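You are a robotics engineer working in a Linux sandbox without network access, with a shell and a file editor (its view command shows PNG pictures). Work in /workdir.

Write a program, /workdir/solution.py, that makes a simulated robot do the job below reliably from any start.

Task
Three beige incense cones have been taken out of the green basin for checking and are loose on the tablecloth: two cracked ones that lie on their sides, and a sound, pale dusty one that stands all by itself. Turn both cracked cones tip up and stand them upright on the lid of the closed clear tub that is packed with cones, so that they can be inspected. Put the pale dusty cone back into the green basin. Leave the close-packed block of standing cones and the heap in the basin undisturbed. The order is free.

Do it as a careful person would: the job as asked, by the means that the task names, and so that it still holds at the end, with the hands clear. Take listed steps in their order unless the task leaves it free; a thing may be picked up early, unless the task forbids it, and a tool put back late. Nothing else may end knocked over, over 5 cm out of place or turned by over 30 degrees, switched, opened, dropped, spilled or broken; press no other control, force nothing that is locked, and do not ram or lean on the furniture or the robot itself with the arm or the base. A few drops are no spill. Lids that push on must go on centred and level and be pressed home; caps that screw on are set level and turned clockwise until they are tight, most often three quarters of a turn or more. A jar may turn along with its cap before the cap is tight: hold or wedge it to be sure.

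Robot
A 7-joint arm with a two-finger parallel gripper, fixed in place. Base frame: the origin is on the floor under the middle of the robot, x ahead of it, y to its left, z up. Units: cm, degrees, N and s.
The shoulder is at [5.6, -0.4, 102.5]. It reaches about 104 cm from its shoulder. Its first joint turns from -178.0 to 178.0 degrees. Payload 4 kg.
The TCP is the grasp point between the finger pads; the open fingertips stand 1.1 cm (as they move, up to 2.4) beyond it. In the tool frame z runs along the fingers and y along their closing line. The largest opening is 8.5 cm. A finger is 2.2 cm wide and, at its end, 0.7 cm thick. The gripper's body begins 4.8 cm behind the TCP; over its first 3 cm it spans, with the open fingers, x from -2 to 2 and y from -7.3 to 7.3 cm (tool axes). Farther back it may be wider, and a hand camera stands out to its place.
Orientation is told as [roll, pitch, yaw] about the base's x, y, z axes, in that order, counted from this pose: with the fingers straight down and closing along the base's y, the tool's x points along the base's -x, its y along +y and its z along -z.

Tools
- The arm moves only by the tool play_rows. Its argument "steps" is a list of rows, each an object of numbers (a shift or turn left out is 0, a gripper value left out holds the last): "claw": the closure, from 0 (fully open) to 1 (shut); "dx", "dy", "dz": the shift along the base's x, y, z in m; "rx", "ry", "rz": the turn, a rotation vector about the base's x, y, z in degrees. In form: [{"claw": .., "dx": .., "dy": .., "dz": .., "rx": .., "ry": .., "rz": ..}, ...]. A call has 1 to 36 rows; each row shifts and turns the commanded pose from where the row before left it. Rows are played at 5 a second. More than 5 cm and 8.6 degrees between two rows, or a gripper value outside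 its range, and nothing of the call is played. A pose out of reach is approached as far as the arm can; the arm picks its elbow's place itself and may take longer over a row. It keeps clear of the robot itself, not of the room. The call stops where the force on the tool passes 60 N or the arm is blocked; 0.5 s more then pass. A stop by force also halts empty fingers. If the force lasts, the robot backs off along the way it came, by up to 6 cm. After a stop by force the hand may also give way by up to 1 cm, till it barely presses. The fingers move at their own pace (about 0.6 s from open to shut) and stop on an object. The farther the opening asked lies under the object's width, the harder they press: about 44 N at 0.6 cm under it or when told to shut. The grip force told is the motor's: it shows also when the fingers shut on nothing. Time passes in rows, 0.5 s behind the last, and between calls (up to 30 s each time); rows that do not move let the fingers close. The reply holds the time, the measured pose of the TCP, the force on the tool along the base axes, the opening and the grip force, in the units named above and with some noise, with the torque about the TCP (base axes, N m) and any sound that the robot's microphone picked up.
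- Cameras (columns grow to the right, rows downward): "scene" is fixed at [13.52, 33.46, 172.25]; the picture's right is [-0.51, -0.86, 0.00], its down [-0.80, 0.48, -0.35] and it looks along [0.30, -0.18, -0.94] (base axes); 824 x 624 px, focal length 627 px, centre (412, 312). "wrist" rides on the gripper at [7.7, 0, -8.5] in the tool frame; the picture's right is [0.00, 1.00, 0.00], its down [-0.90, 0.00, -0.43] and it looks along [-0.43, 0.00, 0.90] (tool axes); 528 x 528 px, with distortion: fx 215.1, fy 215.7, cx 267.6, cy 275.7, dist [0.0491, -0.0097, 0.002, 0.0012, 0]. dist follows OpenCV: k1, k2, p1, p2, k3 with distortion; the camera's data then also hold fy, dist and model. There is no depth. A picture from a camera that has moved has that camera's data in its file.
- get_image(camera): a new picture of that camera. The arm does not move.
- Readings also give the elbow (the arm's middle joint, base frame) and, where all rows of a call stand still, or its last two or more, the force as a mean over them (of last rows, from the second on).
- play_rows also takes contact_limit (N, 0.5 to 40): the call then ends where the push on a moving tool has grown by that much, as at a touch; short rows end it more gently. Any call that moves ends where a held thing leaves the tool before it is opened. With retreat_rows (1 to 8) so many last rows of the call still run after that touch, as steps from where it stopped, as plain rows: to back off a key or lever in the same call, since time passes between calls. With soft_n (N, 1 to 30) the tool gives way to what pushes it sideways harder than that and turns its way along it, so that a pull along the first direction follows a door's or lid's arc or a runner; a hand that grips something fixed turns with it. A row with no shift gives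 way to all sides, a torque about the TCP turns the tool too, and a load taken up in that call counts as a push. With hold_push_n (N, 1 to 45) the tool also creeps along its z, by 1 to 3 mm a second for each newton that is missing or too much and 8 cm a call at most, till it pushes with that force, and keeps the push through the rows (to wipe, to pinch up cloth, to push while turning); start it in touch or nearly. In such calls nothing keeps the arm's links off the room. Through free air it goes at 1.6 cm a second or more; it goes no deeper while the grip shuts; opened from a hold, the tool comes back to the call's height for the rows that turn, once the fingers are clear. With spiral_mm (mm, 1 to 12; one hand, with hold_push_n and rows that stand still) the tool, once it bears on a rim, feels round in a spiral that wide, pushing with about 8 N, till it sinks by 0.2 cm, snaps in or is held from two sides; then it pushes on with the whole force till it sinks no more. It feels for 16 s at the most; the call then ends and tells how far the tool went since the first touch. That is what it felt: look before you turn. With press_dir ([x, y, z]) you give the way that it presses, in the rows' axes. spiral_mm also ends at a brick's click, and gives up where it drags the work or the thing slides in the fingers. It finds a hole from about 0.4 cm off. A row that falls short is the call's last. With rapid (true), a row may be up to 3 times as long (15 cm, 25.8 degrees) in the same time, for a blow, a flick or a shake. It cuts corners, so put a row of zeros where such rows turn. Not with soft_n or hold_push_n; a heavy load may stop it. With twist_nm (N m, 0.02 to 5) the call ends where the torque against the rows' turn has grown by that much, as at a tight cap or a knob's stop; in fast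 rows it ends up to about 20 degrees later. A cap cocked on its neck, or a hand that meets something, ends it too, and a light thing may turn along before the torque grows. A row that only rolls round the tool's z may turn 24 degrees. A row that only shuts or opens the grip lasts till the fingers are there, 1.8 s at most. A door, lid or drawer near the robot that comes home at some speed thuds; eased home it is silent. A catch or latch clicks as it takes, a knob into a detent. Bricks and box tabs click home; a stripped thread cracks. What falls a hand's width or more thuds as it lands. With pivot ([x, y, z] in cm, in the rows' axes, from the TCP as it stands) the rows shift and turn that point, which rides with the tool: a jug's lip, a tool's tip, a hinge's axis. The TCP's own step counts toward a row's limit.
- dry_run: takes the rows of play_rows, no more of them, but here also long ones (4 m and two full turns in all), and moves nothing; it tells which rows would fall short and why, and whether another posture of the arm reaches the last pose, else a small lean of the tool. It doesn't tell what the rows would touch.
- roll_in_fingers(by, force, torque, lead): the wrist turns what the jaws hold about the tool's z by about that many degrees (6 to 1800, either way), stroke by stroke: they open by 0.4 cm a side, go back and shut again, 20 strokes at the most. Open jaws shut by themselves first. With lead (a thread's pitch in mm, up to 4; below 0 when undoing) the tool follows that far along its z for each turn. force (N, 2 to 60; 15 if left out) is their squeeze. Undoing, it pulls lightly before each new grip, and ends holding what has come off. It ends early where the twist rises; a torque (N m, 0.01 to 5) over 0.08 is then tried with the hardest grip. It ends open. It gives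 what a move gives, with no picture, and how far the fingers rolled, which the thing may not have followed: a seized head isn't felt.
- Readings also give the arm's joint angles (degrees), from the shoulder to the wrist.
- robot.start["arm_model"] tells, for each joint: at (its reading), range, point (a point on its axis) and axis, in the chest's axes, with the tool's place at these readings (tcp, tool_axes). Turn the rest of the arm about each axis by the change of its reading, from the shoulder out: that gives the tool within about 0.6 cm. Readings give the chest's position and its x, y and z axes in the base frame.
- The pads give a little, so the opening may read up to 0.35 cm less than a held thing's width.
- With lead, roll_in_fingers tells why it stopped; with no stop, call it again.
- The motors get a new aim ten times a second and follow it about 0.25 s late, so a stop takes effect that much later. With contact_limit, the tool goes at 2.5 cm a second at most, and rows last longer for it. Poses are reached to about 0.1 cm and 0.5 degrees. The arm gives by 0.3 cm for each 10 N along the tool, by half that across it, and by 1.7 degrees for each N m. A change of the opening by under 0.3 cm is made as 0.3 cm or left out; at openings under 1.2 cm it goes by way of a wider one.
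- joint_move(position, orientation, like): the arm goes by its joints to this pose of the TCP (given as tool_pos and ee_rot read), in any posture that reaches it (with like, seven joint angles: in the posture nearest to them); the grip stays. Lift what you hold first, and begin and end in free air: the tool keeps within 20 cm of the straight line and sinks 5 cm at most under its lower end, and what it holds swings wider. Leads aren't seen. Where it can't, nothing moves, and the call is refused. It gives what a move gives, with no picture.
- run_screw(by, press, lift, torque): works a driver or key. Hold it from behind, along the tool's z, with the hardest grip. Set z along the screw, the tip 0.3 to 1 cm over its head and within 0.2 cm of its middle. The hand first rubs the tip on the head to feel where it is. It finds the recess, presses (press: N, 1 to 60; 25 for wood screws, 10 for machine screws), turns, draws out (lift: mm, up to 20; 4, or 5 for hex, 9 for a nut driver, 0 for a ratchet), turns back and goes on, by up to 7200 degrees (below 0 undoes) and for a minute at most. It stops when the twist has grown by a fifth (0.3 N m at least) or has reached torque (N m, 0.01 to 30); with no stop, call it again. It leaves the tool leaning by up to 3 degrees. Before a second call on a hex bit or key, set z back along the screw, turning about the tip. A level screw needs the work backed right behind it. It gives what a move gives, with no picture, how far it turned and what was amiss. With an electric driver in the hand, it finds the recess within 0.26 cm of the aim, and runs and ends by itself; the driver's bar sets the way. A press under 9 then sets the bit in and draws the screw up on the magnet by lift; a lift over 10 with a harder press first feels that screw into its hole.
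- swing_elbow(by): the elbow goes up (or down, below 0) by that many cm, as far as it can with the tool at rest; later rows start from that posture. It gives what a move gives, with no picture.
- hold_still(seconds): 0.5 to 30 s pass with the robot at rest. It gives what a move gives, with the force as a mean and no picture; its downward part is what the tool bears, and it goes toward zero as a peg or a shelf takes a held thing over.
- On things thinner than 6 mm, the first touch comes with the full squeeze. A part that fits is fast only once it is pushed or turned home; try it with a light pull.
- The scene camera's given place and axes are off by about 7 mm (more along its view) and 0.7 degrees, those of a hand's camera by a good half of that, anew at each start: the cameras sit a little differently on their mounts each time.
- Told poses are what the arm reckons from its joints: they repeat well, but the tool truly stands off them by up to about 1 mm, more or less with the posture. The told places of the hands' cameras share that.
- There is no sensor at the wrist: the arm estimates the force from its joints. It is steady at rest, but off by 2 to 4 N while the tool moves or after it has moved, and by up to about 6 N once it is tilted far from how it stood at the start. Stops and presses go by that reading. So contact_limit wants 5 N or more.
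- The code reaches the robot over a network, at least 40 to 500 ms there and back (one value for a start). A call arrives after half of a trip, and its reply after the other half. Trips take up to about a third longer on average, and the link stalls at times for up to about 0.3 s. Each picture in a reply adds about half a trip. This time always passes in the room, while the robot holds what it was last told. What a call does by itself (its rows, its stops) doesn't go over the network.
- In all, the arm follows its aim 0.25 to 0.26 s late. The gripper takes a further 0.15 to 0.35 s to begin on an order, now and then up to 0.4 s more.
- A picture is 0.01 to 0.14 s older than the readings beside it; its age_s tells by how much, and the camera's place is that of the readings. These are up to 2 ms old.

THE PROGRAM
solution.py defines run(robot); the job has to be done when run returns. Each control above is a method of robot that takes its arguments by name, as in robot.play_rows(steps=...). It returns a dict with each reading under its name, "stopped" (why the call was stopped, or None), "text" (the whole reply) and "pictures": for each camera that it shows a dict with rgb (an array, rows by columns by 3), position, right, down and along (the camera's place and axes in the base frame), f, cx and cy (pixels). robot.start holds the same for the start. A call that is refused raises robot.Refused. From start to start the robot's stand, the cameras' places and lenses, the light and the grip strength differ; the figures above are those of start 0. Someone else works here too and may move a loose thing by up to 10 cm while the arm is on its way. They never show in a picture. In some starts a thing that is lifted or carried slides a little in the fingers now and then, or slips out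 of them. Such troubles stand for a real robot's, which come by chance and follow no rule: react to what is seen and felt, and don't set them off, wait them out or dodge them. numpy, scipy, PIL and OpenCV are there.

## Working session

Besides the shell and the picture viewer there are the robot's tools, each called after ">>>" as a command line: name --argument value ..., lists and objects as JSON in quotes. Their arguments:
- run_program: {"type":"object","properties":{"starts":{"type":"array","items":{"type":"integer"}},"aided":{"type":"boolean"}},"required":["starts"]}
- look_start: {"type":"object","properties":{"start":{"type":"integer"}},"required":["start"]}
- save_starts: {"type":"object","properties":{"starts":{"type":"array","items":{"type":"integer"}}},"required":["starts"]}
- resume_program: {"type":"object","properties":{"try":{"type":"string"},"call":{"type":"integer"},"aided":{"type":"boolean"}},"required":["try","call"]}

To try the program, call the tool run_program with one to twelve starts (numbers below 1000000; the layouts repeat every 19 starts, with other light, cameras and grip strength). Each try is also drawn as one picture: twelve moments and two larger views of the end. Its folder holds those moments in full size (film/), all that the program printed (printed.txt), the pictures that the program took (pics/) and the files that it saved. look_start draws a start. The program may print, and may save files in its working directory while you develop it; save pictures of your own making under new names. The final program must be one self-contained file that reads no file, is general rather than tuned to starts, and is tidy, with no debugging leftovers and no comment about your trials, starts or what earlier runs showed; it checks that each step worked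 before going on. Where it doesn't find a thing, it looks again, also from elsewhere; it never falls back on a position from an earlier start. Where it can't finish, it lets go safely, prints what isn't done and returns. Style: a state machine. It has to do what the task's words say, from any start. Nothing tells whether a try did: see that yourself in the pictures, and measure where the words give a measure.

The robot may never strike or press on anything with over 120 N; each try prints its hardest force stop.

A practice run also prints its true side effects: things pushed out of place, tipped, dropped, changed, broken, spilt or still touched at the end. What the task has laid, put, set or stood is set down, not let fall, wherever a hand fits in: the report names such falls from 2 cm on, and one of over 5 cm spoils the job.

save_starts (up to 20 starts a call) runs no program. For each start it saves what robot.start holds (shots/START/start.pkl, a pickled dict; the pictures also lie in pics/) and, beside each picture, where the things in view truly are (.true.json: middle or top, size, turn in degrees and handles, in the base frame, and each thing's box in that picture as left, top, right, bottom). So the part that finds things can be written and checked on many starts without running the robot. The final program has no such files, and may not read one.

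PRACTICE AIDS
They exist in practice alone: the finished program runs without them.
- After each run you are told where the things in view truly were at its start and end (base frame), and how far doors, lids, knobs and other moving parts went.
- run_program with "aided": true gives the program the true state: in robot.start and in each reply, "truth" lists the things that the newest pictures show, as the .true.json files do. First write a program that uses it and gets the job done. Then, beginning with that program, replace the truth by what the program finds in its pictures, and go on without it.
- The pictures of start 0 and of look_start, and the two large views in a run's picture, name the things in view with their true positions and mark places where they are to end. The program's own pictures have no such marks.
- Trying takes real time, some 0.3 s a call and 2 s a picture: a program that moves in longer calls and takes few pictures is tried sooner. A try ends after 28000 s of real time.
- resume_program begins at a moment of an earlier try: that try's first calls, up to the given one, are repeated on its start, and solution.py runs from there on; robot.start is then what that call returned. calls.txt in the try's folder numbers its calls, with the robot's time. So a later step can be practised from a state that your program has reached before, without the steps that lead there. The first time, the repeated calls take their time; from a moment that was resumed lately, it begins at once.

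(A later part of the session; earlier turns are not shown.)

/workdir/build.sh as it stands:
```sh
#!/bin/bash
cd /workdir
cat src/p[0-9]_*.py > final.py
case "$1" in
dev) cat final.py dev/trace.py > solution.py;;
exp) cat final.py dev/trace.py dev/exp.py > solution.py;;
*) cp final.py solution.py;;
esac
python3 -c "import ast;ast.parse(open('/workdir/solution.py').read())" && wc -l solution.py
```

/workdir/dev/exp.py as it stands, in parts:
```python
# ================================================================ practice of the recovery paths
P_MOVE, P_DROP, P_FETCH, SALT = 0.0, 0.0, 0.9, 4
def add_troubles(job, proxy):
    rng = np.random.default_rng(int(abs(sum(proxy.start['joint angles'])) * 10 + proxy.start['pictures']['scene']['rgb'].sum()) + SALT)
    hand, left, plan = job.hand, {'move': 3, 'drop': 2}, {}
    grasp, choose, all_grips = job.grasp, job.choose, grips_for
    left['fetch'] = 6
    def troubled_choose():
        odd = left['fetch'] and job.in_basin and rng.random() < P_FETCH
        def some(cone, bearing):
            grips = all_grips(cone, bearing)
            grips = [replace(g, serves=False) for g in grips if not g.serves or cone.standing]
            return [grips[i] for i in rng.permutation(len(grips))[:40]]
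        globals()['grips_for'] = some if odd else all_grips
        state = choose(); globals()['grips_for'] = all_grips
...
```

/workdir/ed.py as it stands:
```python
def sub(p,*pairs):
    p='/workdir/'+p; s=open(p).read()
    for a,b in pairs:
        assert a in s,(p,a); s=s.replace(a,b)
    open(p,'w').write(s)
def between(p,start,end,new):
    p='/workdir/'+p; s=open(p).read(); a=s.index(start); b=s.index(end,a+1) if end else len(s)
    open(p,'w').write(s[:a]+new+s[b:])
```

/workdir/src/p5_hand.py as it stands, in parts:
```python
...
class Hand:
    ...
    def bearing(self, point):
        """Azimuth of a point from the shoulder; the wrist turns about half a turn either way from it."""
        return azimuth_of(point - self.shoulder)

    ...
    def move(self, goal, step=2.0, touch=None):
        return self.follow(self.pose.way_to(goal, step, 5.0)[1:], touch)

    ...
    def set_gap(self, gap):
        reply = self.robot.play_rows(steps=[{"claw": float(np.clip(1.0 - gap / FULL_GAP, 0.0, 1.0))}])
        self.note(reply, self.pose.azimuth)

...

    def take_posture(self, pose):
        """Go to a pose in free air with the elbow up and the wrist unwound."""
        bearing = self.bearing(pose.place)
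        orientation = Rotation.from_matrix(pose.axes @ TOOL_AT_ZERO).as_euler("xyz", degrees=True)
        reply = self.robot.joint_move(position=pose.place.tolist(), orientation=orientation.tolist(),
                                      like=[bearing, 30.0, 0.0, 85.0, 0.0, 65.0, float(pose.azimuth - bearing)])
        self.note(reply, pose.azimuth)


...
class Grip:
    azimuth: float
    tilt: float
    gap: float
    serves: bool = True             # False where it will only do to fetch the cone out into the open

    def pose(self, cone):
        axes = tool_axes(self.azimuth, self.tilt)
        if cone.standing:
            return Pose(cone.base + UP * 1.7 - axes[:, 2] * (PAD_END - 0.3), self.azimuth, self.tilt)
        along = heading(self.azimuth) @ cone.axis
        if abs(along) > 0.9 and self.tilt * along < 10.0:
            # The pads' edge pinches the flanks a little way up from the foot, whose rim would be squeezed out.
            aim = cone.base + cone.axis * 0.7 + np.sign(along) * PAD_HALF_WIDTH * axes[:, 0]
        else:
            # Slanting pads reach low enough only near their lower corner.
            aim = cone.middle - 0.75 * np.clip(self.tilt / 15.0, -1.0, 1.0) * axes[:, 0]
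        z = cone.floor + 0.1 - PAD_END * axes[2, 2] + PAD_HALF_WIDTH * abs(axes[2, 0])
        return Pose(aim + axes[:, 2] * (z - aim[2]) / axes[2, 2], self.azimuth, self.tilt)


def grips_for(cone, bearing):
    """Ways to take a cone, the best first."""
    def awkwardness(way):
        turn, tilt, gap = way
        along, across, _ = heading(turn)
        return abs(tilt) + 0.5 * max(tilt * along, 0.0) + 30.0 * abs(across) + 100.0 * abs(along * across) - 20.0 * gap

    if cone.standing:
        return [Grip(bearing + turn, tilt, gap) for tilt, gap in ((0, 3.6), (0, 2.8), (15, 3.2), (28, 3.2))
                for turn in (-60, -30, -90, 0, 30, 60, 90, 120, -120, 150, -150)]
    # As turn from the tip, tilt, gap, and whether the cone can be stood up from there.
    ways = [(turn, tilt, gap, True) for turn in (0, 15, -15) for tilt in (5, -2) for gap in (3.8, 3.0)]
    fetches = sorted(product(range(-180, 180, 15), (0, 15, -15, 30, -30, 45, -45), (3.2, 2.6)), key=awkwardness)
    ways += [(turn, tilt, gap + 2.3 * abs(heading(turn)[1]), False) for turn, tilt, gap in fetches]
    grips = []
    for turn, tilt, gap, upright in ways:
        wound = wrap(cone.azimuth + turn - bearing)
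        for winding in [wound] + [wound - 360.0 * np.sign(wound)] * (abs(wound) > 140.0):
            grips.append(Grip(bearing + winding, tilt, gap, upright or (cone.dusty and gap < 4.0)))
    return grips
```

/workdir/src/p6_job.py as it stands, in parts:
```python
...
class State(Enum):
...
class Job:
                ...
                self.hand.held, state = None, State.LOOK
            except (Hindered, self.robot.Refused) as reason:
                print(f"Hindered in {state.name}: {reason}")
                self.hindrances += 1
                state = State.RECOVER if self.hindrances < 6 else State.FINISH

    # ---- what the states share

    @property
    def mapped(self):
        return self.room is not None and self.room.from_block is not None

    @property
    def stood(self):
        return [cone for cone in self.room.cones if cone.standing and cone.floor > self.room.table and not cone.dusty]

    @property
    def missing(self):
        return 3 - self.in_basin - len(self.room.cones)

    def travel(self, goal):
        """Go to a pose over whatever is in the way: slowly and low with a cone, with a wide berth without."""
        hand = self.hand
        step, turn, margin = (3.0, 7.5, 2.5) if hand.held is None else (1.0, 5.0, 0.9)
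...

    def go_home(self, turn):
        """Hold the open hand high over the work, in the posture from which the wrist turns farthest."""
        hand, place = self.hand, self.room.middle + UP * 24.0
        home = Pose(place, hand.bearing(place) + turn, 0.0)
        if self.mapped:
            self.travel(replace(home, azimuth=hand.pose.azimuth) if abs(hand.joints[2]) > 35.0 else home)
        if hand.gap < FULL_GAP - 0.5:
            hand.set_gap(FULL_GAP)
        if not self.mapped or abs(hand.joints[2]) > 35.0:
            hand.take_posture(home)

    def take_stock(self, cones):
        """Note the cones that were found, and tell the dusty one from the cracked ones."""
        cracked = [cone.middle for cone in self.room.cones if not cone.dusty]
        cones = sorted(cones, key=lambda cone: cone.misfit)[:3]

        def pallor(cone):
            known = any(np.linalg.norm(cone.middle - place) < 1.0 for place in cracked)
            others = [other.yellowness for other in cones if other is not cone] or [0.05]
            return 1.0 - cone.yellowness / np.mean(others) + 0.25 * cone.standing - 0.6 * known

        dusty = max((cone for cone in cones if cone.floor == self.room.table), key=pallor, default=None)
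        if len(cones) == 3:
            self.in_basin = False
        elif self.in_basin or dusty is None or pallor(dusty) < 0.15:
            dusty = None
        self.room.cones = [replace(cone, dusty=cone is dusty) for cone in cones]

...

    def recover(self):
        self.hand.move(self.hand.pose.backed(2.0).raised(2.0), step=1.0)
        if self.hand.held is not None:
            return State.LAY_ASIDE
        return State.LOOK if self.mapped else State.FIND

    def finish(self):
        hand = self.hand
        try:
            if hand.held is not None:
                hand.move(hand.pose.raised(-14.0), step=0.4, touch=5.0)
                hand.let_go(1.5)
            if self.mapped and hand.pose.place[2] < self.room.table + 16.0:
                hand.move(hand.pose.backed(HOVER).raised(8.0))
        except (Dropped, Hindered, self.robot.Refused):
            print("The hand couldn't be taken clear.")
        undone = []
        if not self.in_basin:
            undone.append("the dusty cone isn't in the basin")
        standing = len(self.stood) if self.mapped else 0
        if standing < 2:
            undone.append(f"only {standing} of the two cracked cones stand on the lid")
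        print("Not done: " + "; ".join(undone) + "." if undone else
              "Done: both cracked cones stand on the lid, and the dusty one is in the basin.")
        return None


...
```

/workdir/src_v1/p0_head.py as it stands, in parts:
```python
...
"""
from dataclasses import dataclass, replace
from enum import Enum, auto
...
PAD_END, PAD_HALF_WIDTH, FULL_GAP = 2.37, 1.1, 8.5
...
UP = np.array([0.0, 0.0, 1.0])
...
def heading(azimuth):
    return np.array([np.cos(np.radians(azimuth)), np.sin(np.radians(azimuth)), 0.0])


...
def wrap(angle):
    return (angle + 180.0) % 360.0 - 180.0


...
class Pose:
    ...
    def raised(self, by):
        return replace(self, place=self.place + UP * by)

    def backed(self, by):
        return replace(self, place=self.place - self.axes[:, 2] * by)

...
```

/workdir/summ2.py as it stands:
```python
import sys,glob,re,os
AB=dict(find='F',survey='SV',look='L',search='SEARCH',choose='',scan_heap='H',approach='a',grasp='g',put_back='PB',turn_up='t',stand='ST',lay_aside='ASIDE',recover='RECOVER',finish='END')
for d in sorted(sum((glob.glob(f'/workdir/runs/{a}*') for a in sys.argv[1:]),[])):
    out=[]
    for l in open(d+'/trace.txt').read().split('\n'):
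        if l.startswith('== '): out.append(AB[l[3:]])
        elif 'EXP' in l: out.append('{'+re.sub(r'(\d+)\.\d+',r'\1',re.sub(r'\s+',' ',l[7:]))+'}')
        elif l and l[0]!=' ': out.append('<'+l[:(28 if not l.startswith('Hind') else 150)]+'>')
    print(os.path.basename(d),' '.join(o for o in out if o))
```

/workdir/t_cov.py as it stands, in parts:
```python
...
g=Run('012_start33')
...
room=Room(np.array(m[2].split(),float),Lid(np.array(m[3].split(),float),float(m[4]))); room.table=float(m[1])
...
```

```bash
cd /workdir && python3 - <<'EOF'
from ed import *
sub('src/p0_head.py',("from dataclasses","from contextlib import suppress\nfrom dataclasses"))
sub('src/p5_hand.py',
("""    def take_posture(self, pose):
""","""    @property
    def twisted(self):
        \"\"\"Whether the arm is far from the posture that take_posture gives it.\"\"\"
        rolls = np.array(self.joints[2::2]) - [0.0, 0.0, self.pose.azimuth - self.bearing(self.pose.place)]
        return bool(np.any(np.abs(rolls) > [35.0, 60.0, 60.0]))

    def take_posture(self, pose):
"""),
("""out into the open
""","""out into the open
    depth: float = 0.75             # how far past the cone's middle slanting pads go, so as to reach low enough
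"""),
("""            # Slanting pads reach low enough only near their lower corner.
            aim = cone.middle - 0.75 *""","""            aim = cone.middle - self.depth *"""))
between('src/p5_hand.py',"def grips_for",None,'''def grips_for(cone, bearing):
    """Ways to take a cone, the best first."""
    def awkwardness(grip):
        along, across, _ = heading(grip.azimuth)
        slant = abs(grip.tilt) + 0.5 * max(grip.tilt * along, 0.0)
        return slant + 76.0 * abs(across) + 100.0 * abs(along * across) - 20.0 * grip.gap - 80.0 * grip.depth

    if cone.standing:
        return [Grip(bearing + turn, tilt, gap) for tilt, gap in ((0, 3.6), (0, 2.8), (15, 3.2), (28, 3.2))
                for turn in (-60, -30, -90, 0, 30, 60, 90, 120, -120, 150, -150)]
    # In these two lists the azimuth is counted from the cone's tip.
    upending = [Grip(turn, tilt, gap) for turn, tilt, gap in product((0, 15, -15), (5, -2), (3.8, 3.0))]
    fetching = [Grip(turn, tilt, gap + 2.3 * abs(heading(turn)[1]), cone.dusty and turn % 180 == 0, depth)
                for turn, tilt, gap, depth in product(range(-180, 180, 15), range(-45, 46, 15), (3.2, 2.6), (0.75, 0.1))]
    grips = []
    for grip in upending + sorted(fetching, key=awkwardness):
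        wound = wrap(cone.azimuth + grip.azimuth - bearing)
        grips.append(replace(grip, azimuth=bearing + wound))
        if abs(wound) > 140.0:
            grips.append(replace(grip, azimuth=bearing + wound - 360.0 * np.sign(wound)))
    return grips
''')
sub('src/p5_hand.py',("""    fetching = [Grip(turn, tilt, gap + 2.3 * abs(heading(turn)[1]), cone.dusty and turn % 180 == 0, depth)
                for turn, tilt, gap, depth in product(range(-180, 180, 15), range(-45, 46, 15), (3.2, 2.6), (0.75, 0.1))]
""","""    ways = product(range(-180, 180, 15), range(-45, 46, 15), (3.2, 2.6), (0.75, 0.1))
    fetching = [Grip(turn, tilt, gap + 2.3 * abs(heading(turn)[1]), cone.dusty and turn % 180 == tilt == 0, depth)
                for turn, tilt, gap, depth in ways]
"""))
between('src/p6_job.py',"    def go_home","    def take_stock",'''    def home(self, turn):
        place = self.room.middle + UP * 24.0
        return Pose(place, self.hand.bearing(place) + turn, 0.0)

    def go_home(self, turn):
        """Hold the open hand high over the work, in the posture from which the wrist turns farthest."""
        hand, home = self.hand, self.home(turn)
        if self.mapped:
            self.travel(replace(home, azimuth=hand.pose.azimuth) if hand.twisted else home)
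        if hand.gap < FULL_GAP - 0.5:
            hand.set_gap(FULL_GAP)
        if not self.mapped or hand.twisted:
            hand.take_posture(home)

''')
between('src/p6_job.py',"    def recover","    def finish",'''    def recover(self):
        hand = self.hand
        with suppress(Hindered):
            hand.move(hand.pose.backed(2.0).raised(2.0), step=1.0)
        if hand.held is not None:
            return State.LAY_ASIDE
        if not self.mapped:
            return State.FIND
        if hand.pose.place[2] > self.room.table + 18.0:
            hand.take_posture(self.home(0.0))
        return State.LOOK

''')
sub('dev/exp.py',("0.0, 0.0, 0.9, 4","0.0, 0.3, 0.7, 4"),("left['fetch'] = 6","left['fetch'] = 4"),("if not g.serves or cone.standing]","if abs(g.tilt) >= 30 and g.depth > .5]"))
EOF
./build.sh exp; python3 t_cov.py v/c1.png
```

```text
1444 solution.py
None 0.44947052001953125
none, fetch, serves [ 16. 312. 172.]
```

>>> run_program --starts '[31,38,39,40,41]' --aided true

```text
start 31: the program ran to its end; ended at 196 s after 107 calls; force stops 0; side effects: none; picture: runs/017_start31/film.png
truly, at the start (base frame, cm): cracked cone middle [55.9, 13.3, 76.6], turned -44.0 degrees; tub lid middle [63.6, 2.9, 81.7], turned -45.0 degrees; cracked cone middle [56.0, 20.4, 76.6], turned -71.0 degrees; dusty cone middle [45.2, 17.0, 78.1], turned -45.0 degrees; basin middle [33.8, 35.4, 80.6], turned -45.0 degrees; incense cone middle [44.0, 38.0, 79.8], turned 93.0 degrees; incense cone middle [42.5, 31.1, 78.6], turned 59.0 degrees; incense cone middle [43.7, 33.9, 79.0], turned 68.0 degrees; incense cone middle [44.9, 36.0, 78.5], turned -158.0 degrees; incense cone middle [39.7, 40.1, 79.7], turned -9.0 degrees; incense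 cone middle [39.9, 32.6, 78.6], turned -128.0 degrees; incense cone middle [37.9, 33.5, 79.1], turned -115.0 degrees; incense cone middle [41.5, 36.1, 79.2], turned -113.0 degrees; incense cone middle [42.5, 35.6, 78.2], turned 117.0 degrees; incense cone middle [41.3, 29.3, 78.8], turned -106.0 degrees; incense cone middle [42.6, 33.8, 78.3], turned 58.0 degrees
truly, at the end (base frame, cm): cracked cone middle [64.3, 0.1, 83.9], turned -34.0 degrees; tub lid middle [63.6, 2.9, 81.7], turned -45.0 degrees; cracked cone middle [60.5, 3.0, 83.9], turned -143.0 degrees; dusty cone middle [39.3, 31.1, 80.8], turned -51.0 degrees; basin middle [33.8, 35.4, 80.6], turned -45.0 degrees; incense cone middle [37.1, 25.9, 79.0], turned -105.0 degrees; incense cone middle [38.8, 27.2, 77.8], turned -174.0 degrees; incense cone middle [41.3, 29.3, 78.8], turned -106.0 degrees; incense cone middle [42.5, 31.1, 78.6], turned 59.0 degrees; broken cone middle [34.4, 24.2, 78.3], turned 89.0 degrees; incense cone middle [37.3, 26.4, 77.3], turned 144.0 degrees; incense cone middle [36.6, 29.0, 78.5], turned -154.0 degrees; incense cone middle [39.6, 28.9, 77.5], turned 19.0 degrees; incense cone middle [34.7, 25.5, 78.2], turned -149.0 degrees; incense cone middle [43.6, 32.1, 78.2], turned 96.0 degrees; broken cone middle [33.5, 25.6, 78.5], turned 35.0 degrees
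Done: both cracked cones stand on the lid, and the dusty one is in the basin.

start 38: the program ran to its end; ended at 458 s after 265 calls; force stops 0; side effects: none; picture: runs/017_start38/film.png
truly, at the start (base frame, cm): cracked cone middle [55.9, 13.3, 76.6], turned -44.0 degrees; tub lid middle [63.6, 2.9, 81.7], turned -45.0 degrees; cracked cone middle [56.0, 20.4, 76.6], turned -71.0 degrees; dusty cone middle [45.2, 17.0, 78.1], turned -45.0 degrees; basin middle [33.8, 35.4, 80.6], turned -45.0 degrees; incense cone middle [59.5, 2.9, 78.3], turned -40.0 degrees; incense cone middle [60.9, 1.5, 78.3], turned 0.0 degrees; incense cone middle [62.3, 0.1, 78.3], turned 40.0 degrees; incense cone middle [60.9, 4.2, 78.3], turned 120.0 degrees; incense cone middle [63.6, -1.3, 78.3], turned 80.0 degrees; packed tub middle [63.6, 2.9, 78.9], turned -45.0 degrees; incense cone middle [62.3, 2.9, 78.3], turned 160.0 degrees; incense cone middle [63.6, 1.5, 78.3], turned -160.0 degrees; incense cone middle [62.3, 5.6, 78.3], turned -80.0 degrees; incense cone middle [65.0, 0.1, 78.3], turned -120.0 degrees; incense cone middle [63.6, 4.2, 78.3], turned -40.0 degrees
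truly, at the end (base frame, cm): cracked cone middle [64.2, 0.3, 83.9], turned -69.0 degrees; tub lid middle [63.6, 3.0, 81.7], turned -45.0 degrees; cracked cone middle [60.4, 3.2, 83.9], turned -143.0 degrees; dusty cone middle [39.3, 30.0, 79.5], turned -103.0 degrees; basin middle [33.8, 35.4, 80.6], turned -45.0 degrees; incense cone middle [37.1, 25.9, 79.0], turned -105.0 degrees; incense cone middle [40.1, 27.5, 77.7], turned 141.0 degrees; incense cone middle [38.8, 27.2, 77.8], turned -174.0 degrees; incense cone middle [41.3, 29.3, 78.8], turned -106.0 degrees; incense cone middle [42.5, 31.1, 78.6], turned 59.0 degrees; incense cone middle [41.7, 28.4, 77.4], turned -22.0 degrees; broken cone middle [34.4, 24.2, 78.3], turned 89.0 degrees; incense cone middle [36.6, 29.0, 78.5], turned -154.0 degrees; incense cone middle [37.3, 26.4, 77.3], turned 144.0 degrees; incense cone middle [39.6, 28.9, 77.5], turned 18.0 degrees; incense cone middle [34.7, 25.5, 78.2], turned -149.0 degrees
truly, parts that move: scale tare button slides from 0 (shut) to 2 (open) mm: -0 at the start, -0 to -0 on the way, -0 at the end
The cone slipped out of the fingers; looking for it.
The cone slipped out of the fingers; looking for it.
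Done: both cracked cones stand on the lid, and the dusty one is in the basin.

start 39: the program ran to its end; ended at 286 s after 181 calls; force stops 1, the hardest at 60 N; side effects: none; picture: runs/017_start39/film.png
truly, at the start (base frame, cm): cracked cone middle [55.9, 20.3, 76.6], turned -44.0 degrees; tub lid middle [63.6, 9.9, 81.7], turned -45.0 degrees; cracked cone middle [56.0, 27.5, 76.6], turned -71.0 degrees; dusty cone middle [45.2, 24.1, 78.1], turned -45.0 degrees; basin middle [33.8, 42.5, 80.6], turned -45.0 degrees; incense cone middle [60.9, 8.6, 78.3], turned 0.0 degrees; incense cone middle [59.5, 9.9, 78.3], turned -40.0 degrees; incense cone middle [62.3, 7.2, 78.3], turned 40.0 degrees; incense cone middle [63.6, 5.8, 78.3], turned 80.0 degrees; packed tub middle [63.6, 9.9, 78.9], turned -45.0 degrees; incense cone middle [62.3, 9.9, 78.3], turned 160.0 degrees; incense cone middle [60.9, 11.3, 78.3], turned 120.0 degrees; incense cone middle [63.6, 8.6, 78.3], turned -160.0 degrees; incense cone middle [65.0, 7.2, 78.3], turned -120.0 degrees; incense cone middle [63.6, 11.3, 78.3], turned -40.0 degrees; incense cone middle [62.3, 12.7, 78.3], turned -80.0 degrees
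truly, at the end (base frame, cm): cracked cone middle [64.0, 7.1, 83.9], turned -31.0 degrees; tub lid middle [63.3, 9.9, 81.7], turned -49.0 degrees; cracked cone middle [60.4, 9.8, 83.9], turned -47.0 degrees; dusty cone middle [37.0, 38.4, 79.5], turned -104.0 degrees; basin middle [33.8, 42.5, 80.6], turned -45.0 degrees; incense cone middle [37.1, 33.0, 79.0], turned -105.0 degrees; incense cone middle [40.1, 34.6, 77.7], turned 141.0 degrees; incense cone middle [38.8, 34.2, 77.8], turned -174.0 degrees; incense cone middle [41.3, 36.3, 78.8], turned -106.0 degrees; incense cone middle [42.5, 38.2, 78.6], turned 59.0 degrees; incense cone middle [41.7, 35.4, 77.4], turned -22.0 degrees; broken cone middle [34.4, 31.3, 78.3], turned 89.0 degrees; incense cone middle [37.3, 33.5, 77.3], turned 144.0 degrees; incense cone middle [36.6, 36.0, 78.5], turned -154.0 degrees; incense cone middle [39.6, 36.0, 77.5], turned 16.0 degrees; incense cone middle [43.7, 38.4, 77.4], turned -7.0 degrees
The fingers shut on nothing; looking again.
Hindered in GRASP: the arm fell short
The fingers shut on nothing; looking again.
The cone slipped out of the fingers; looking for it.
Done: both cracked cones stand on the lid, and the dusty one is in the basin.

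start 40: the program ran to its end; ended at 344 s after 222 calls; force stops 0; side effects: none; picture: runs/017_start40/film.png
truly, at the start (base frame, cm): cracked cone middle [59.4, 16.8, 76.6], turned -44.0 degrees; tub lid middle [67.2, 6.4, 81.7], turned -45.0 degrees; cracked cone middle [59.5, 23.9, 76.6], turned -71.0 degrees; dusty cone middle [48.8, 20.5, 78.1], turned -45.0 degrees; basin middle [37.4, 38.9, 80.6], turned -45.0 degrees; incense cone middle [27.3, 43.8, 78.6], turned -86.0 degrees; incense cone middle [28.7, 42.4, 79.3], turned 100.0 degrees; incense cone middle [29.5, 39.9, 78.6], turned 93.0 degrees; incense cone middle [28.9, 44.4, 78.9], turned 53.0 degrees; incense cone middle [27.2, 42.6, 78.7], turned -40.0 degrees; incense cone middle [28.0, 41.3, 78.8], turned 16.0 degrees; incense cone middle [32.3, 42.6, 79.4], turned -43.0 degrees; incense cone middle [27.6, 36.9, 78.5], turned -104.0 degrees; incense cone middle [31.6, 36.8, 79.0], turned -152.0 degrees; incense cone middle [30.9, 47.6, 79.1], turned -21.0 degrees; incense cone middle [28.0, 38.1, 78.6], turned 106.0 degrees
truly, at the end (base frame, cm): cracked cone middle [68.0, 3.8, 83.9], turned -50.0 degrees; tub lid middle [67.2, 6.4, 81.7], turned -45.0 degrees; cracked cone middle [64.1, 6.2, 83.9], turned -68.0 degrees; dusty cone middle [42.3, 33.3, 80.0], turned -63.0 degrees; basin middle [37.4, 38.9, 80.6], turned -45.0 degrees; incense cone middle [40.6, 29.4, 79.0], turned -105.0 degrees; incense cone middle [42.3, 30.7, 77.8], turned -174.0 degrees; incense cone middle [44.9, 32.8, 78.8], turned -106.0 degrees; incense cone middle [46.0, 34.7, 78.6], turned 59.0 degrees; broken cone middle [37.9, 27.7, 78.3], turned 89.0 degrees; incense cone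 middle [40.8, 30.0, 77.3], turned 144.0 degrees; incense cone middle [40.2, 32.5, 78.5], turned -154.0 degrees; incense cone middle [43.1, 32.4, 77.5], turned 18.0 degrees; incense cone middle [38.3, 29.1, 78.2], turned -149.0 degrees; broken cone middle [37.0, 29.1, 78.5], turned 35.0 degrees; incense cone middle [47.2, 35.6, 78.2], turned 96.0 degrees
The fingers shut on nothing; looking again.
The fingers shut on nothing; looking again.
The fingers shut on nothing; looking again.
The cone slipped out of the fingers; looking for it.
Done: both cracked cones stand on the lid, and the dusty one is in the basin.

start 41: the program ran to its end; ended at 328 s after 222 calls; force stops 1, the hardest at 60 N; side effects: none; picture: runs/017_start41/film.png
truly, at the start (base frame, cm): cracked cone middle [52.4, 16.8, 76.6], turned -44.0 degrees; tub lid middle [60.1, 6.4, 81.7], turned -45.0 degrees; cracked cone middle [52.5, 23.9, 76.6], turned -71.0 degrees; dusty cone middle [41.7, 20.5, 78.1], turned -45.0 degrees; basin middle [30.3, 38.9, 80.6], turned -45.0 degrees; incense cone middle [56.0, 6.4, 78.3], turned -40.0 degrees; incense cone middle [57.4, 5.0, 78.3], turned 0.0 degrees; incense cone middle [58.7, 3.6, 78.3], turned 40.0 degrees; incense cone middle [60.1, 2.3, 78.3], turned 80.0 degrees; packed tub middle [60.1, 6.4, 78.9], turned -45.0 degrees; incense cone middle [57.4, 7.8, 78.3], turned 120.0 degrees; incense cone middle [58.7, 6.4, 78.3], turned 160.0 degrees; incense cone middle [60.1, 5.0, 78.3], turned -160.0 degrees; incense cone middle [61.5, 3.6, 78.3], turned -120.0 degrees; incense cone middle [58.7, 9.1, 78.3], turned -80.0 degrees; incense cone middle [60.1, 7.8, 78.3], turned -40.0 degrees
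truly, at the end (base frame, cm): cracked cone middle [60.2, 3.3, 83.9], turned -9.0 degrees; tub lid middle [60.0, 6.7, 81.7], turned -46.0 degrees; cracked cone middle [56.9, 6.5, 83.9], turned -138.0 degrees; dusty cone middle [33.2, 34.5, 79.4], turned -85.0 degrees; basin middle [30.3, 38.9, 80.6], turned -45.0 degrees; incense cone middle [33.6, 29.4, 79.0], turned -105.0 degrees; incense cone middle [36.5, 31.0, 77.7], turned 141.0 degrees; incense cone middle [35.3, 30.7, 77.8], turned -174.0 degrees; incense cone middle [37.8, 32.8, 78.8], turned -106.0 degrees; incense cone middle [38.9, 34.7, 78.6], turned 59.0 degrees; incense cone middle [38.2, 31.9, 77.4], turned -22.0 degrees; broken cone middle [30.8, 27.7, 78.3], turned 89.0 degrees; incense cone middle [33.7, 30.0, 77.3], turned 144.0 degrees; incense cone middle [33.1, 32.5, 78.5], turned -154.0 degrees; incense cone middle [36.0, 32.4, 77.5], turned 17.0 degrees; incense cone middle [40.1, 34.8, 77.4], turned -7.0 degrees
The fingers shut on nothing; looking again.
The fingers shut on nothing; looking again.
Hindered in GRASP: the arm fell short
The fingers shut on nothing; looking again.
The cone slipped out of the fingers; looking for it.
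The cone slipped out of the fingers; looking for it.
Done: both cracked cones stand on the lid, and the dusty one is in the basin.
```

```bash
cd /workdir && python3 summ2.py 017; grep -n "t\[6[0-9.]*, [0-9.]*, 8[0-9.]*\]t[1-9]" runs/017_*/trace.txt | cut -c1-150
```

```text
017_start31 F SV H a g PB L a g t ST L a g t ST L END <Done: both cracked cones sta>
017_start38 F SV H a g PB L {turn -150 tilt -30 gap 38} a g ASIDE L {turn -75 tilt -30 gap 48} a g ASIDE L a g t {drop at [60, 5, 86] [-0, 47, -125]} <The cone slipped out of the > L {turn -105 tilt -30 gap 54} a g ASIDE L {turn -60 tilt -30 gap 46} a g ASIDE L a g t ST {drop at [63, -0, 85] [-4, 86, -129]} <The cone slipped out of the > L a g t ST L a g t ST L END <Done: both cracked cones sta>
017_start39 F SV H a g PB L a g t ST L {turn -135 tilt -30 gap 48} a g <The fingers shut on nothing;> <Hindered in GRASP: the arm fell short> RECOVER L {turn 180 tilt -30 gap 26} a g <The fingers shut on nothing;> L a g t {drop at [59, 10, 86] [1, 76, -117]} <The cone slipped out of the > L a g t ST L END <Done: both cracked cones sta>
017_start40 F SV H a g PB L {turn 15 tilt 30 gap 38} a g <The fingers shut on nothing;> L a g t ST L {turn -150 tilt -45 gap 44} a g <The fingers shut on nothing;> L {turn -60 tilt 30 gap 52} a g <The fingers shut on nothing;> L {turn -105 tilt -30 gap 54} a g ASIDE L a g t {drop at [60, 19, 80] [-0, -5, 168]} <The cone slipped out of the > L a g t ST L END <Done: both cracked cones sta>
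017_start41 F SV H a g PB L {turn 150 tilt -30 gap 38} a g <The fingers shut on nothing;> L {turn 0 tilt 30 gap 26} a g <The fingers shut on nothing;> <Hindered in GRASP: the arm fell short> RECOVER L {turn 60 tilt 30 gap 46} a g <The fingers shut on nothing;> L {turn 15 tilt -30 gap 38} a g ASIDE L a g t {drop at [59, 4, 86] [-0, 76, -121]} <The cone slipped out of the > L a g t {drop at [60, 2, 85] [-1, 71, -122]} <The cone slipped out of the > L a g t ST L END <Done: both cracked cones sta>
```

```bash
cd /workdir && cat build.sh && ./build.sh && wc -l solution.py && awk 'length>120' src/*.py | head && sed -n 1,420p solution.py
```

```text
#!/bin/bash
cd /workdir
cat src/p[0-9]_*.py > final.py
case "$1" in
dev) cat final.py dev/trace.py > solution.py;;
exp) cat final.py dev/trace.py dev/exp.py > solution.py;;
*) cp final.py solution.py;;
esac
python3 -c "import ast;ast.parse(open('/workdir/solution.py').read())" && wc -l solution.py
1331 solution.py
1331 solution.py
"""Stand two cracked incense cones on the lid of the packed tub, and put the dusty one into the basin.

The program is a state machine (class Job). Units are cm, degrees and N, in the robot's base frame.
A lying cone is pinched on its flanks from above, with the hand camera on the side of its tip. The
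hand then swings nearly level, which turns the cone tip up, and lowers it until it meets the lid.
"""
from contextlib import suppress
from dataclasses import dataclass, replace
from enum import Enum, auto
from functools import cached_property
from itertools import product

import cv2
import numpy as np
from scipy.optimize import least_squares
from scipy.spatial.transform import Rotation

# Sizes of the things.
BASIN_RADIUS, BASIN_FOOT_RADIUS, BASIN_HEIGHT = 14.95, 11.5, 9.2
BASIN_PROFILE = ((1.3, 11.55), (3.0, 12.1), (8.7, BASIN_RADIUS))      # heights and radii of its outline
LID_HALF, LID_CORNER, LID_HEIGHT = 5.75, 2.3, 6.1
CONE_RADIUS, CONE_LENGTH, CONE_TIP_RADIUS = 0.95, 3.8, 0.33
BLOCK_HEIGHT, HEAP_HEIGHT = 4.4, 4.0
CLOTH_BORDER = 12.0                 # from the red field of the cloth to the table's edge

# Sizes of the hand, in the tool frame.
PAD_END, PAD_HALF_WIDTH, FULL_GAP = 2.37, 1.1, 8.5
HAND_CAMERA = np.array([7.7, 0.0, -8.5])
FINGER_ROW = 285                    # below this row of its picture the hand camera sees the hand

HOVER = 4.5                         # the hand checks its aim from this far back
MAX_LEAN = 22.0                     # a cone that is let go leaning less than this rights itself
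MAX_ROUNDS = 16                     # of looking and acting

UP = np.array([0.0, 0.0, 1.0])
TOOL_AT_ZERO = np.diag([-1.0, 1.0, -1.0])


# ---------------------------------------------------------------- geometry

def heading(azimuth):
    return np.array([np.cos(np.radians(azimuth)), np.sin(np.radians(azimuth)), 0.0])


def azimuth_of(vector):
    return float(np.degrees(np.arctan2(vector[1], vector[0])))


def wrap(angle):
    return (angle + 180.0) % 360.0 - 180.0


def unit(vector):
    return vector / np.linalg.norm(vector)


def apart(a, b):
    """Distance in plan between points."""
    return np.linalg.norm(np.asarray(a)[..., :2] - np.asarray(b)[..., :2], axis=-1)


def at_height(point, z):
    return np.array([point[0], point[1], z], float)


def angle_between(a, b):
    return float(np.degrees(np.arccos(np.clip(unit(a) @ unit(b), -1.0, 1.0))))


def turned(vector):
    """Rotation matrix of a rotation vector in degrees."""
    return cv2.Rodrigues(np.radians(np.asarray(vector, float)))[0]


def tool_axes(azimuth, tilt):
    """Tool axes with the camera's side toward azimuth and the hand's body leaning that way by tilt."""
    side, lean = heading(azimuth), np.radians(tilt)
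    x = side * np.cos(lean) - UP * np.sin(lean)
    z = -side * np.sin(lean) - UP * np.cos(lean)
    return np.column_stack([x, np.cross(z, x), z])


def ramp(value, low, high):
    return np.clip((value - low) / (high - low), 0.0, 1.0)


def disc(radius):
    size = 2 * int(round(radius)) + 1
    return cv2.getStructuringElement(cv2.MORPH_ELLIPSE, (size, size))


def opened(mask, radius):
    return cv2.morphologyEx(mask.astype(np.uint8), cv2.MORPH_OPEN, disc(radius))


def grown(mask, radius):
    return cv2.dilate(mask.astype(np.uint8), disc(radius))


def closed(mask, radius):
    return cv2.morphologyEx(mask.astype(np.uint8), cv2.MORPH_CLOSE, disc(radius))


def circle(centre, radius, count=32):
    turn = np.linspace(0.0, 2 * np.pi, count, endpoint=False)
    return centre + radius * np.column_stack([np.cos(turn), np.sin(turn), 0 * turn])


class Grid:
    """A square, level raster; columns run along x and rows along y."""

    def __init__(self, centre, half, step):
        self.step, self.size = step, 2 * int(half / step) + 1
        self.origin = np.asarray(centre[:2], float) - step * (self.size // 2)

    def place(self, cells, z):
        plan = self.origin + self.step * np.asarray(cells, float)
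        return np.concatenate([plan, np.full(plan.shape[:-1] + (1,), z)], axis=-1)

    def points(self, z):
        return self.place(np.dstack(np.meshgrid(np.arange(self.size), np.arange(self.size))), z)

    def read(self, image, points):
        cells = np.clip(np.rint((points[..., :2] - self.origin) / self.step).astype(int), 0, self.size - 1)
        return image[cells[..., 1], cells[..., 0]]

    def outside(self, mask):
        """Distance of each cell from the mask, negative within it."""
        outer, inner = (cv2.distanceTransform(part.astype(np.uint8), cv2.DIST_L2, 5) for part in (mask == 0, mask))
        return self.step * (np.minimum(outer, self.size) - np.minimum(inner, self.size))


@dataclass
class Pose:
    place: np.ndarray               # of the TCP
    azimuth: float                  # of the camera's side; not wrapped, so that it tells the way to turn
    tilt: float

    @property
    def axes(self):
        return tool_axes(self.azimuth, self.tilt)

    def raised(self, by):
        return replace(self, place=self.place + UP * by)

    def backed(self, by):
        return replace(self, place=self.place - self.axes[:, 2] * by)

    def way_to(self, goal, step, turn):
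        """Poses from here to the goal, both included, no more than a step and a turn apart."""
        swing = np.array([goal.azimuth - self.azimuth, goal.tilt - self.tilt])
        count = int(np.ceil(max(np.linalg.norm(goal.place - self.place) / step, np.linalg.norm(swing) / turn, 1)))
        return [Pose(self.place + share * (goal.place - self.place), *([self.azimuth, self.tilt] + share * swing))
                for share in np.linspace(0.0, 1.0, count + 1)]

    def carry(self, balls):
        """Balls of the tool frame in the base frame."""
        return np.column_stack([self.place + balls[:, :3] @ self.axes.T, balls[:, 3]])


# ---------------------------------------------------------------- pictures

class View:
    """One picture with its camera. mount is that camera's correction: a shift and a turn in its own axes."""

    def __init__(self, picture, mount, on_hand):
        self.rgb = np.asarray(picture["rgb"])
        self.mount, self.on_hand = mount, on_hand
        self.told_position = np.array(picture["position"], float)
        told = np.column_stack([picture["right"], picture["down"], picture["along"]])
        self.told_axes = Rotation.from_matrix(told).as_matrix()
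        self.focal = np.array([picture["f"], picture.get("fy", picture["f"])], float)
        self.centre = np.array([picture["cx"], picture["cy"]], float) - 0.5
        self.dist = np.array(picture.get("dist", np.zeros(5)), float)
        self.shape = self.rgb.shape[:2]
        self.fingers = np.zeros(self.shape, bool)       # the pixels that the hand itself hides

    def frame(self, mount=None):
        mount = self.mount if mount is None else mount
        return self.told_position + self.told_axes @ mount[:3], self.told_axes @ turned(mount[3:])

    def project(self, points):
        position, axes = self.frame()
        local = (points - position) @ axes
        depth = np.maximum(local[..., 2], 0.1)
        x, y = local[..., 0] / depth, local[..., 1] / depth
        k1, k2, p1, p2, k3 = self.dist
        r2 = np.minimum(x * x + y * y, 4.0)
        radial = 1 + r2 * (k1 + r2 * (k2 + r2 * k3))
        bent = np.stack([x * radial + 2 * p1 * x * y + p2 * (r2 + 2 * x * x),
                         y * radial + 2 * p2 * x * y + p1 * (r2 + 2 * y * y)], axis=-1)
        return np.clip(bent * self.focal + self.centre, -2e3, 3e3)

    def sight_lines(self, pixels):
        """Directions of pixels in the camera's own axes."""
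        plain = ((np.asarray(pixels, float) - self.centre) / self.focal).reshape(-1, 1, 2)
        straight = cv2.undistortPoints(plain, np.eye(3), self.dist).reshape(-1, 2)
        return np.column_stack([straight, np.ones(len(straight))])

    def meet(self, lines, z, mount=None):
        """Where sight lines meet the level z."""
        position, axes = self.frame(mount)
        rays = lines @ axes.T
        return position + rays * ((z - position[2]) / np.minimum(rays[:, 2], -1e-3))[:, None]

    def on_level(self, pixels, z):
        return self.meet(self.sight_lines(pixels), z)

    def scale_at(self, point):
        """Pixels per cm at a point."""
        position, axes = self.frame()
        return self.focal[0] / max((point - position) @ axes[:, 2], 1.0)

    def shows(self, pixels, margin=2):
        bottom = FINGER_ROW if self.on_hand else self.shape[0]
        return np.all((pixels >= margin) & (pixels < np.array([self.shape[1], bottom]) - margin), axis=-1)

    def sample(self, image, points):
        """The image's values at a raster of points, and which of them are in view."""
        pixels = self.project(points).astype(np.float32)
        return cv2.remap(image, pixels, None, cv2.INTER_LINEAR), self.shows(pixels)

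    def covered_by(self, points):
        """Mask of the pixels that the hull of the points covers."""
        mask = np.zeros(self.shape, np.uint8)
        position, axes = self.frame()
        points = points[(points - position) @ axes[:, 2] > 1.0]
        if len(points) > 2:
            cv2.fillConvexPoly(mask, cv2.convexHull(np.rint(self.project(points)).astype(np.int32)), 1)
        return mask > 0

    @cached_property
    def colours(self):
        """Red, green and blue, with the colour cast of the white and grey things taken out."""
        smooth = cv2.GaussianBlur(self.rgb.astype(np.float32), (0, 0), 0.6)
        low, high = smooth.min(axis=2), smooth.max(axis=2)
        grey = smooth[(low > 100) & (high < 245) & (low > 0.86 * high)]
        if len(grey) > 150:
            gain = np.median(grey.mean(axis=1, keepdims=True) / grey, axis=0)
            unclipped = 1.0 - ramp(low, 225.0, 250.0)[..., None]
            smooth = smooth * (1.0 + (gain - 1.0) * unclipped)
        return cv2.split(smooth.astype(np.float32))

    @cached_property
    def yellowness(self):
        red, green, blue = self.colours
        return (green - blue) / (red + green + blue + 120.0)

    @cached_property
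    def beige(self):
        red, green, _ = self.colours
        return ramp(self.yellowness, 0.010, 0.028) * ramp(red - green, -4.0, 3.0) * ramp(red, 55.0, 85.0)

    @cached_property
    def lightness(self):
        return np.minimum.reduce(self.colours)

    @cached_property
    def green(self):
        red, green, blue = self.colours
        return (green > 1.2 * red) & (green > 1.7 * blue) & (green > 60)

    @cached_property
    def red(self):
        red, green, blue = self.colours
        return (red > 1.5 * green) & (red > 1.2 * blue) & (red > 95) & (blue > 0.95 * green)


def match_cloth(views, grid, z, reach):
    """Spots of the cloth's pattern that two views share, as (view, other view, sight lines in each)."""
    points, half, reach = grid.points(z), 14, int(reach / grid.step)
    plans, usable = [], []
    for view in views:
        plan, seen = view.sample(view.colours[1], points)
        raised = view.green | (opened(view.beige > 0.5, 1) > 0)
        clutter = view.sample(raised.astype(np.uint8), points)[0] | opened(plan > 120, 0.8 / grid.step) | ~seen
        plans.append(cv2.GaussianBlur(plan, (0, 0), 1.0))
        usable.append(1 - grown(np.pad(clutter[1:-1, 1:-1], 1, constant_values=1), half))
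    matches = []
    for i, first in enumerate(view for view in views if view.on_hand):
        corners = cv2.goodFeaturesToTrack(plans[i], 70, 0.05, 10, mask=usable[i], blockSize=9)
        corners = np.zeros((0, 2), int) if corners is None else corners.reshape(-1, 2).astype(int)
        for j in range(i + 1, len(views)):
            padded, pairs = np.pad(plans[j], reach), []
            for x, y in corners:
                patch = plans[i][y - half:y + half + 1, x - half:x + half + 1]
                if not usable[j][y, x] or patch.std() < 15:
                    continue
                window = padded[y - half:y + half + 2 * reach + 1, x - half:x + half + 2 * reach + 1]
                score = cv2.matchTemplate(window, patch, cv2.TM_CCOEFF_NORMED)
                _, best, _, (u, v) = cv2.minMaxLoc(score)
                if best > 0.85 and 0 < u < 2 * reach and 0 < v < 2 * reach:
                    fine = [summit(score[v, u - 1:u + 2]), summit(score[v - 1:v + 2, u])]
                    pairs.append([[x, y], np.array([x + u, y + v]) - reach + fine])
            if len(pairs) > 3:
                places = grid.place(np.array(pairs), z)
                matches.append((i, j, first.sight_lines(first.project(places[:, 0])),
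                                views[j].sight_lines(views[j].project(places[:, 1]))))
    return matches


def summit(three):
    """Offset of the top of the parabola through three values."""
    return 0.5 * (three[0] - three[2]) / min(three[0] - 2 * three[1] + three[2], -1e-9)


def calibrate(hand_views, scene_views, centre, table):
    """Correct both cameras' mounts so that all views agree on the cloth. Gives its height, or None."""
    views, grid = hand_views + scene_views, Grid(centre, 24.0, 0.1)
    spread = np.concatenate([[0.4] * 6, [0.8] * 6, [3.0], ([0.05] * 3 + [0.08] * 3) * len(hand_views)])
    state = np.zeros(len(spread))

    def mismatch(state, matches):
        values = state * spread
        mounts = list(values[:6] + values[13:].reshape(-1, 6)) + [values[6:12]] * len(scene_views)
        z = table + values[12]
        return np.vstack([views[i].meet(a, z, mounts[i]) - views[j].meet(b, z, mounts[j])
                          for i, j, a, b in matches])[:, :2]

    def residuals(state, matches, tolerance):
        error = mismatch(state, matches) / tolerance
        size = np.sum(error ** 2, axis=1, keepdims=True) + 1e-9
        return np.concatenate([(error * np.sqrt(np.log1p(size) / size)).ravel(), state])

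    for reach, tolerance in ((2.8, 0.3), (0.8, 0.1), (0.4, 0.05)):
        matches = match_cloth(views, grid, table + state[12] * spread[12], reach)
        if len(matches) < 3:
            return None
        state = least_squares(residuals, state, args=(matches, tolerance), max_nfev=25).x
        hand_views[0].mount[:], scene_views[0].mount[:] = (state * spread)[:12].reshape(2, 6)
    agreeing = np.sum(np.linalg.norm(mismatch(state, matches), axis=1) < 0.08)
    return table + state[12] * spread[12] if agreeing > 50 else None


# ---------------------------------------------------------------- basin and tub

def green_outline(view):
    """Sight lines along the outside of the basin, as far as the view shows it."""
    count, labels, stats, _ = cv2.connectedComponentsWithStats(opened(view.green, 2))
    areas = stats[1:, cv2.CC_STAT_AREA]
    if count < 2 or areas.max() < 1500:
        return None
    green = np.isin(labels, 1 + np.flatnonzero(areas > 0.2 * areas.max())).astype(np.uint8)
    edge = np.vstack(cv2.findContours(green, cv2.RETR_EXTERNAL, cv2.CHAIN_APPROX_NONE)[0])
    hull, edge = cv2.convexHull(edge), edge.reshape(-1, 2)[::3].astype(float)
    outer = np.array([cv2.pointPolygonTest(hull, tuple(pixel), True) < 1.5 for pixel in edge])
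    edge = edge[outer & view.shows(edge, 4)]
    return view.sight_lines(edge) if len(edge) > 40 else None


def fit_basin(views, guess, free_height=False):
    """The middle of the basin's foot that explains its outline in the views, or None."""
    outlines = [(view, lines) for view in views if (lines := green_outline(view)) is not None]

    def residuals(shift):
        foot = guess + shift * [1.0, 1.0, free_height]
        errors = [np.min([apart(view.meet(lines, foot[2] + height), foot) - radius
                          for height, radius in BASIN_PROFILE], axis=0) for view, lines in outlines]
        return np.concatenate(errors + [0.02 * shift])

    if not outlines:
        return None
    fit = least_squares(residuals, np.zeros(3), loss="soft_l1", f_scale=0.5)
    fit = least_squares(residuals, fit.x, loss="cauchy", f_scale=0.2)
    return guess + fit.x if np.mean(np.abs(fit.fun) < 0.4) > 0.6 else None


def find_basin(scene_view):
    """The middle of the basin's foot; its size in the picture tells the table's height. None where it isn't seen."""
    lines = green_outline(scene_view)
    if lines is None:
        return None
    camera = scene_view.frame()[0]
    rim = scene_view.meet(lines, camera[2] - 50.0)
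    x, y, rest = np.linalg.lstsq(np.column_stack([2 * rim[:, :2], np.ones(len(rim))]),
                                 np.sum(rim[:, :2] ** 2, axis=1), rcond=None)[0]
    middle = camera + (np.array([x, y, rim[0, 2]]) - camera) * BASIN_RADIUS / np.sqrt(rest + x * x + y * y)
    return fit_basin([scene_view], middle - UP * BASIN_PROFILE[-1][0], free_height=True)


def basin_body(basin):
    return np.vstack([circle(basin + UP * height, radius) for height, radius in BASIN_PROFILE]
                     + [circle(basin + UP * BASIN_HEIGHT, BASIN_RADIUS)])


@dataclass
class Lid:
    middle: np.ndarray              # of its top face
    yaw: float
    score: float = 0.0              # how much of its outline was seen, from 0 to 1

    def outside(self, points):
        """Distance in plan of points from the lid's outline, negative on the lid."""
        local = np.abs((points - self.middle) @ turned([0, 0, self.yaw]))[..., :2] - (LID_HALF - LID_CORNER)
        return np.linalg.norm(np.maximum(local, 0), axis=-1) + np.minimum(local.max(axis=-1), 0) - LID_CORNER

    def outline(self, margin=0.0):
        arcs = circle(np.zeros(3), 1.0, 24) @ turned([0, 0, 7.5])
        corners = np.sign(np.round(arcs, 6)) * (LID_HALF - LID_CORNER) + arcs * (LID_CORNER + margin)
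        return self.middle + corners @ turned([0, 0, self.yaw]).T

    def tub_body(self, margin=0.0):
        return np.vstack([self.outline(margin), self.outline(margin - 0.8) - UP * LID_HEIGHT])


def lid_candidates(views, grid, z, yaws, count=1):
    """The places at the level z where the views best show a light, rounded square of the lid's size."""
    points, slopes = grid.points(z), np.zeros((2, grid.size, grid.size), np.float32)
    for view in views:
        plan, seen = view.sample(view.lightness, points)
        plan = np.log(np.maximum(plan, 45.0))
        plan = cv2.morphologyEx(plan, cv2.MORPH_OPEN, disc(0.5 / grid.step))
        plan = cv2.GaussianBlur(plan, (0, 0), 1.0)
        slopes += np.array(np.gradient(plan)) * (1 - grown(~seen, 0.5 / grid.step + 2)) / len(views)
    stencil = Grid((0.0, 0.0), 1.42 * LID_HALF, grid.step).points(0.0)
    scores = []
    for yaw in yaws:
        outside = Lid(np.zeros(3), yaw).outside(stencil)
        band = np.exp(-0.5 * (outside / max(0.2, grid.step)) ** 2)
        kernels = -np.array(np.gradient(outside / grid.step)) * band * grid.step / (7.3 * LID_HALF)
```

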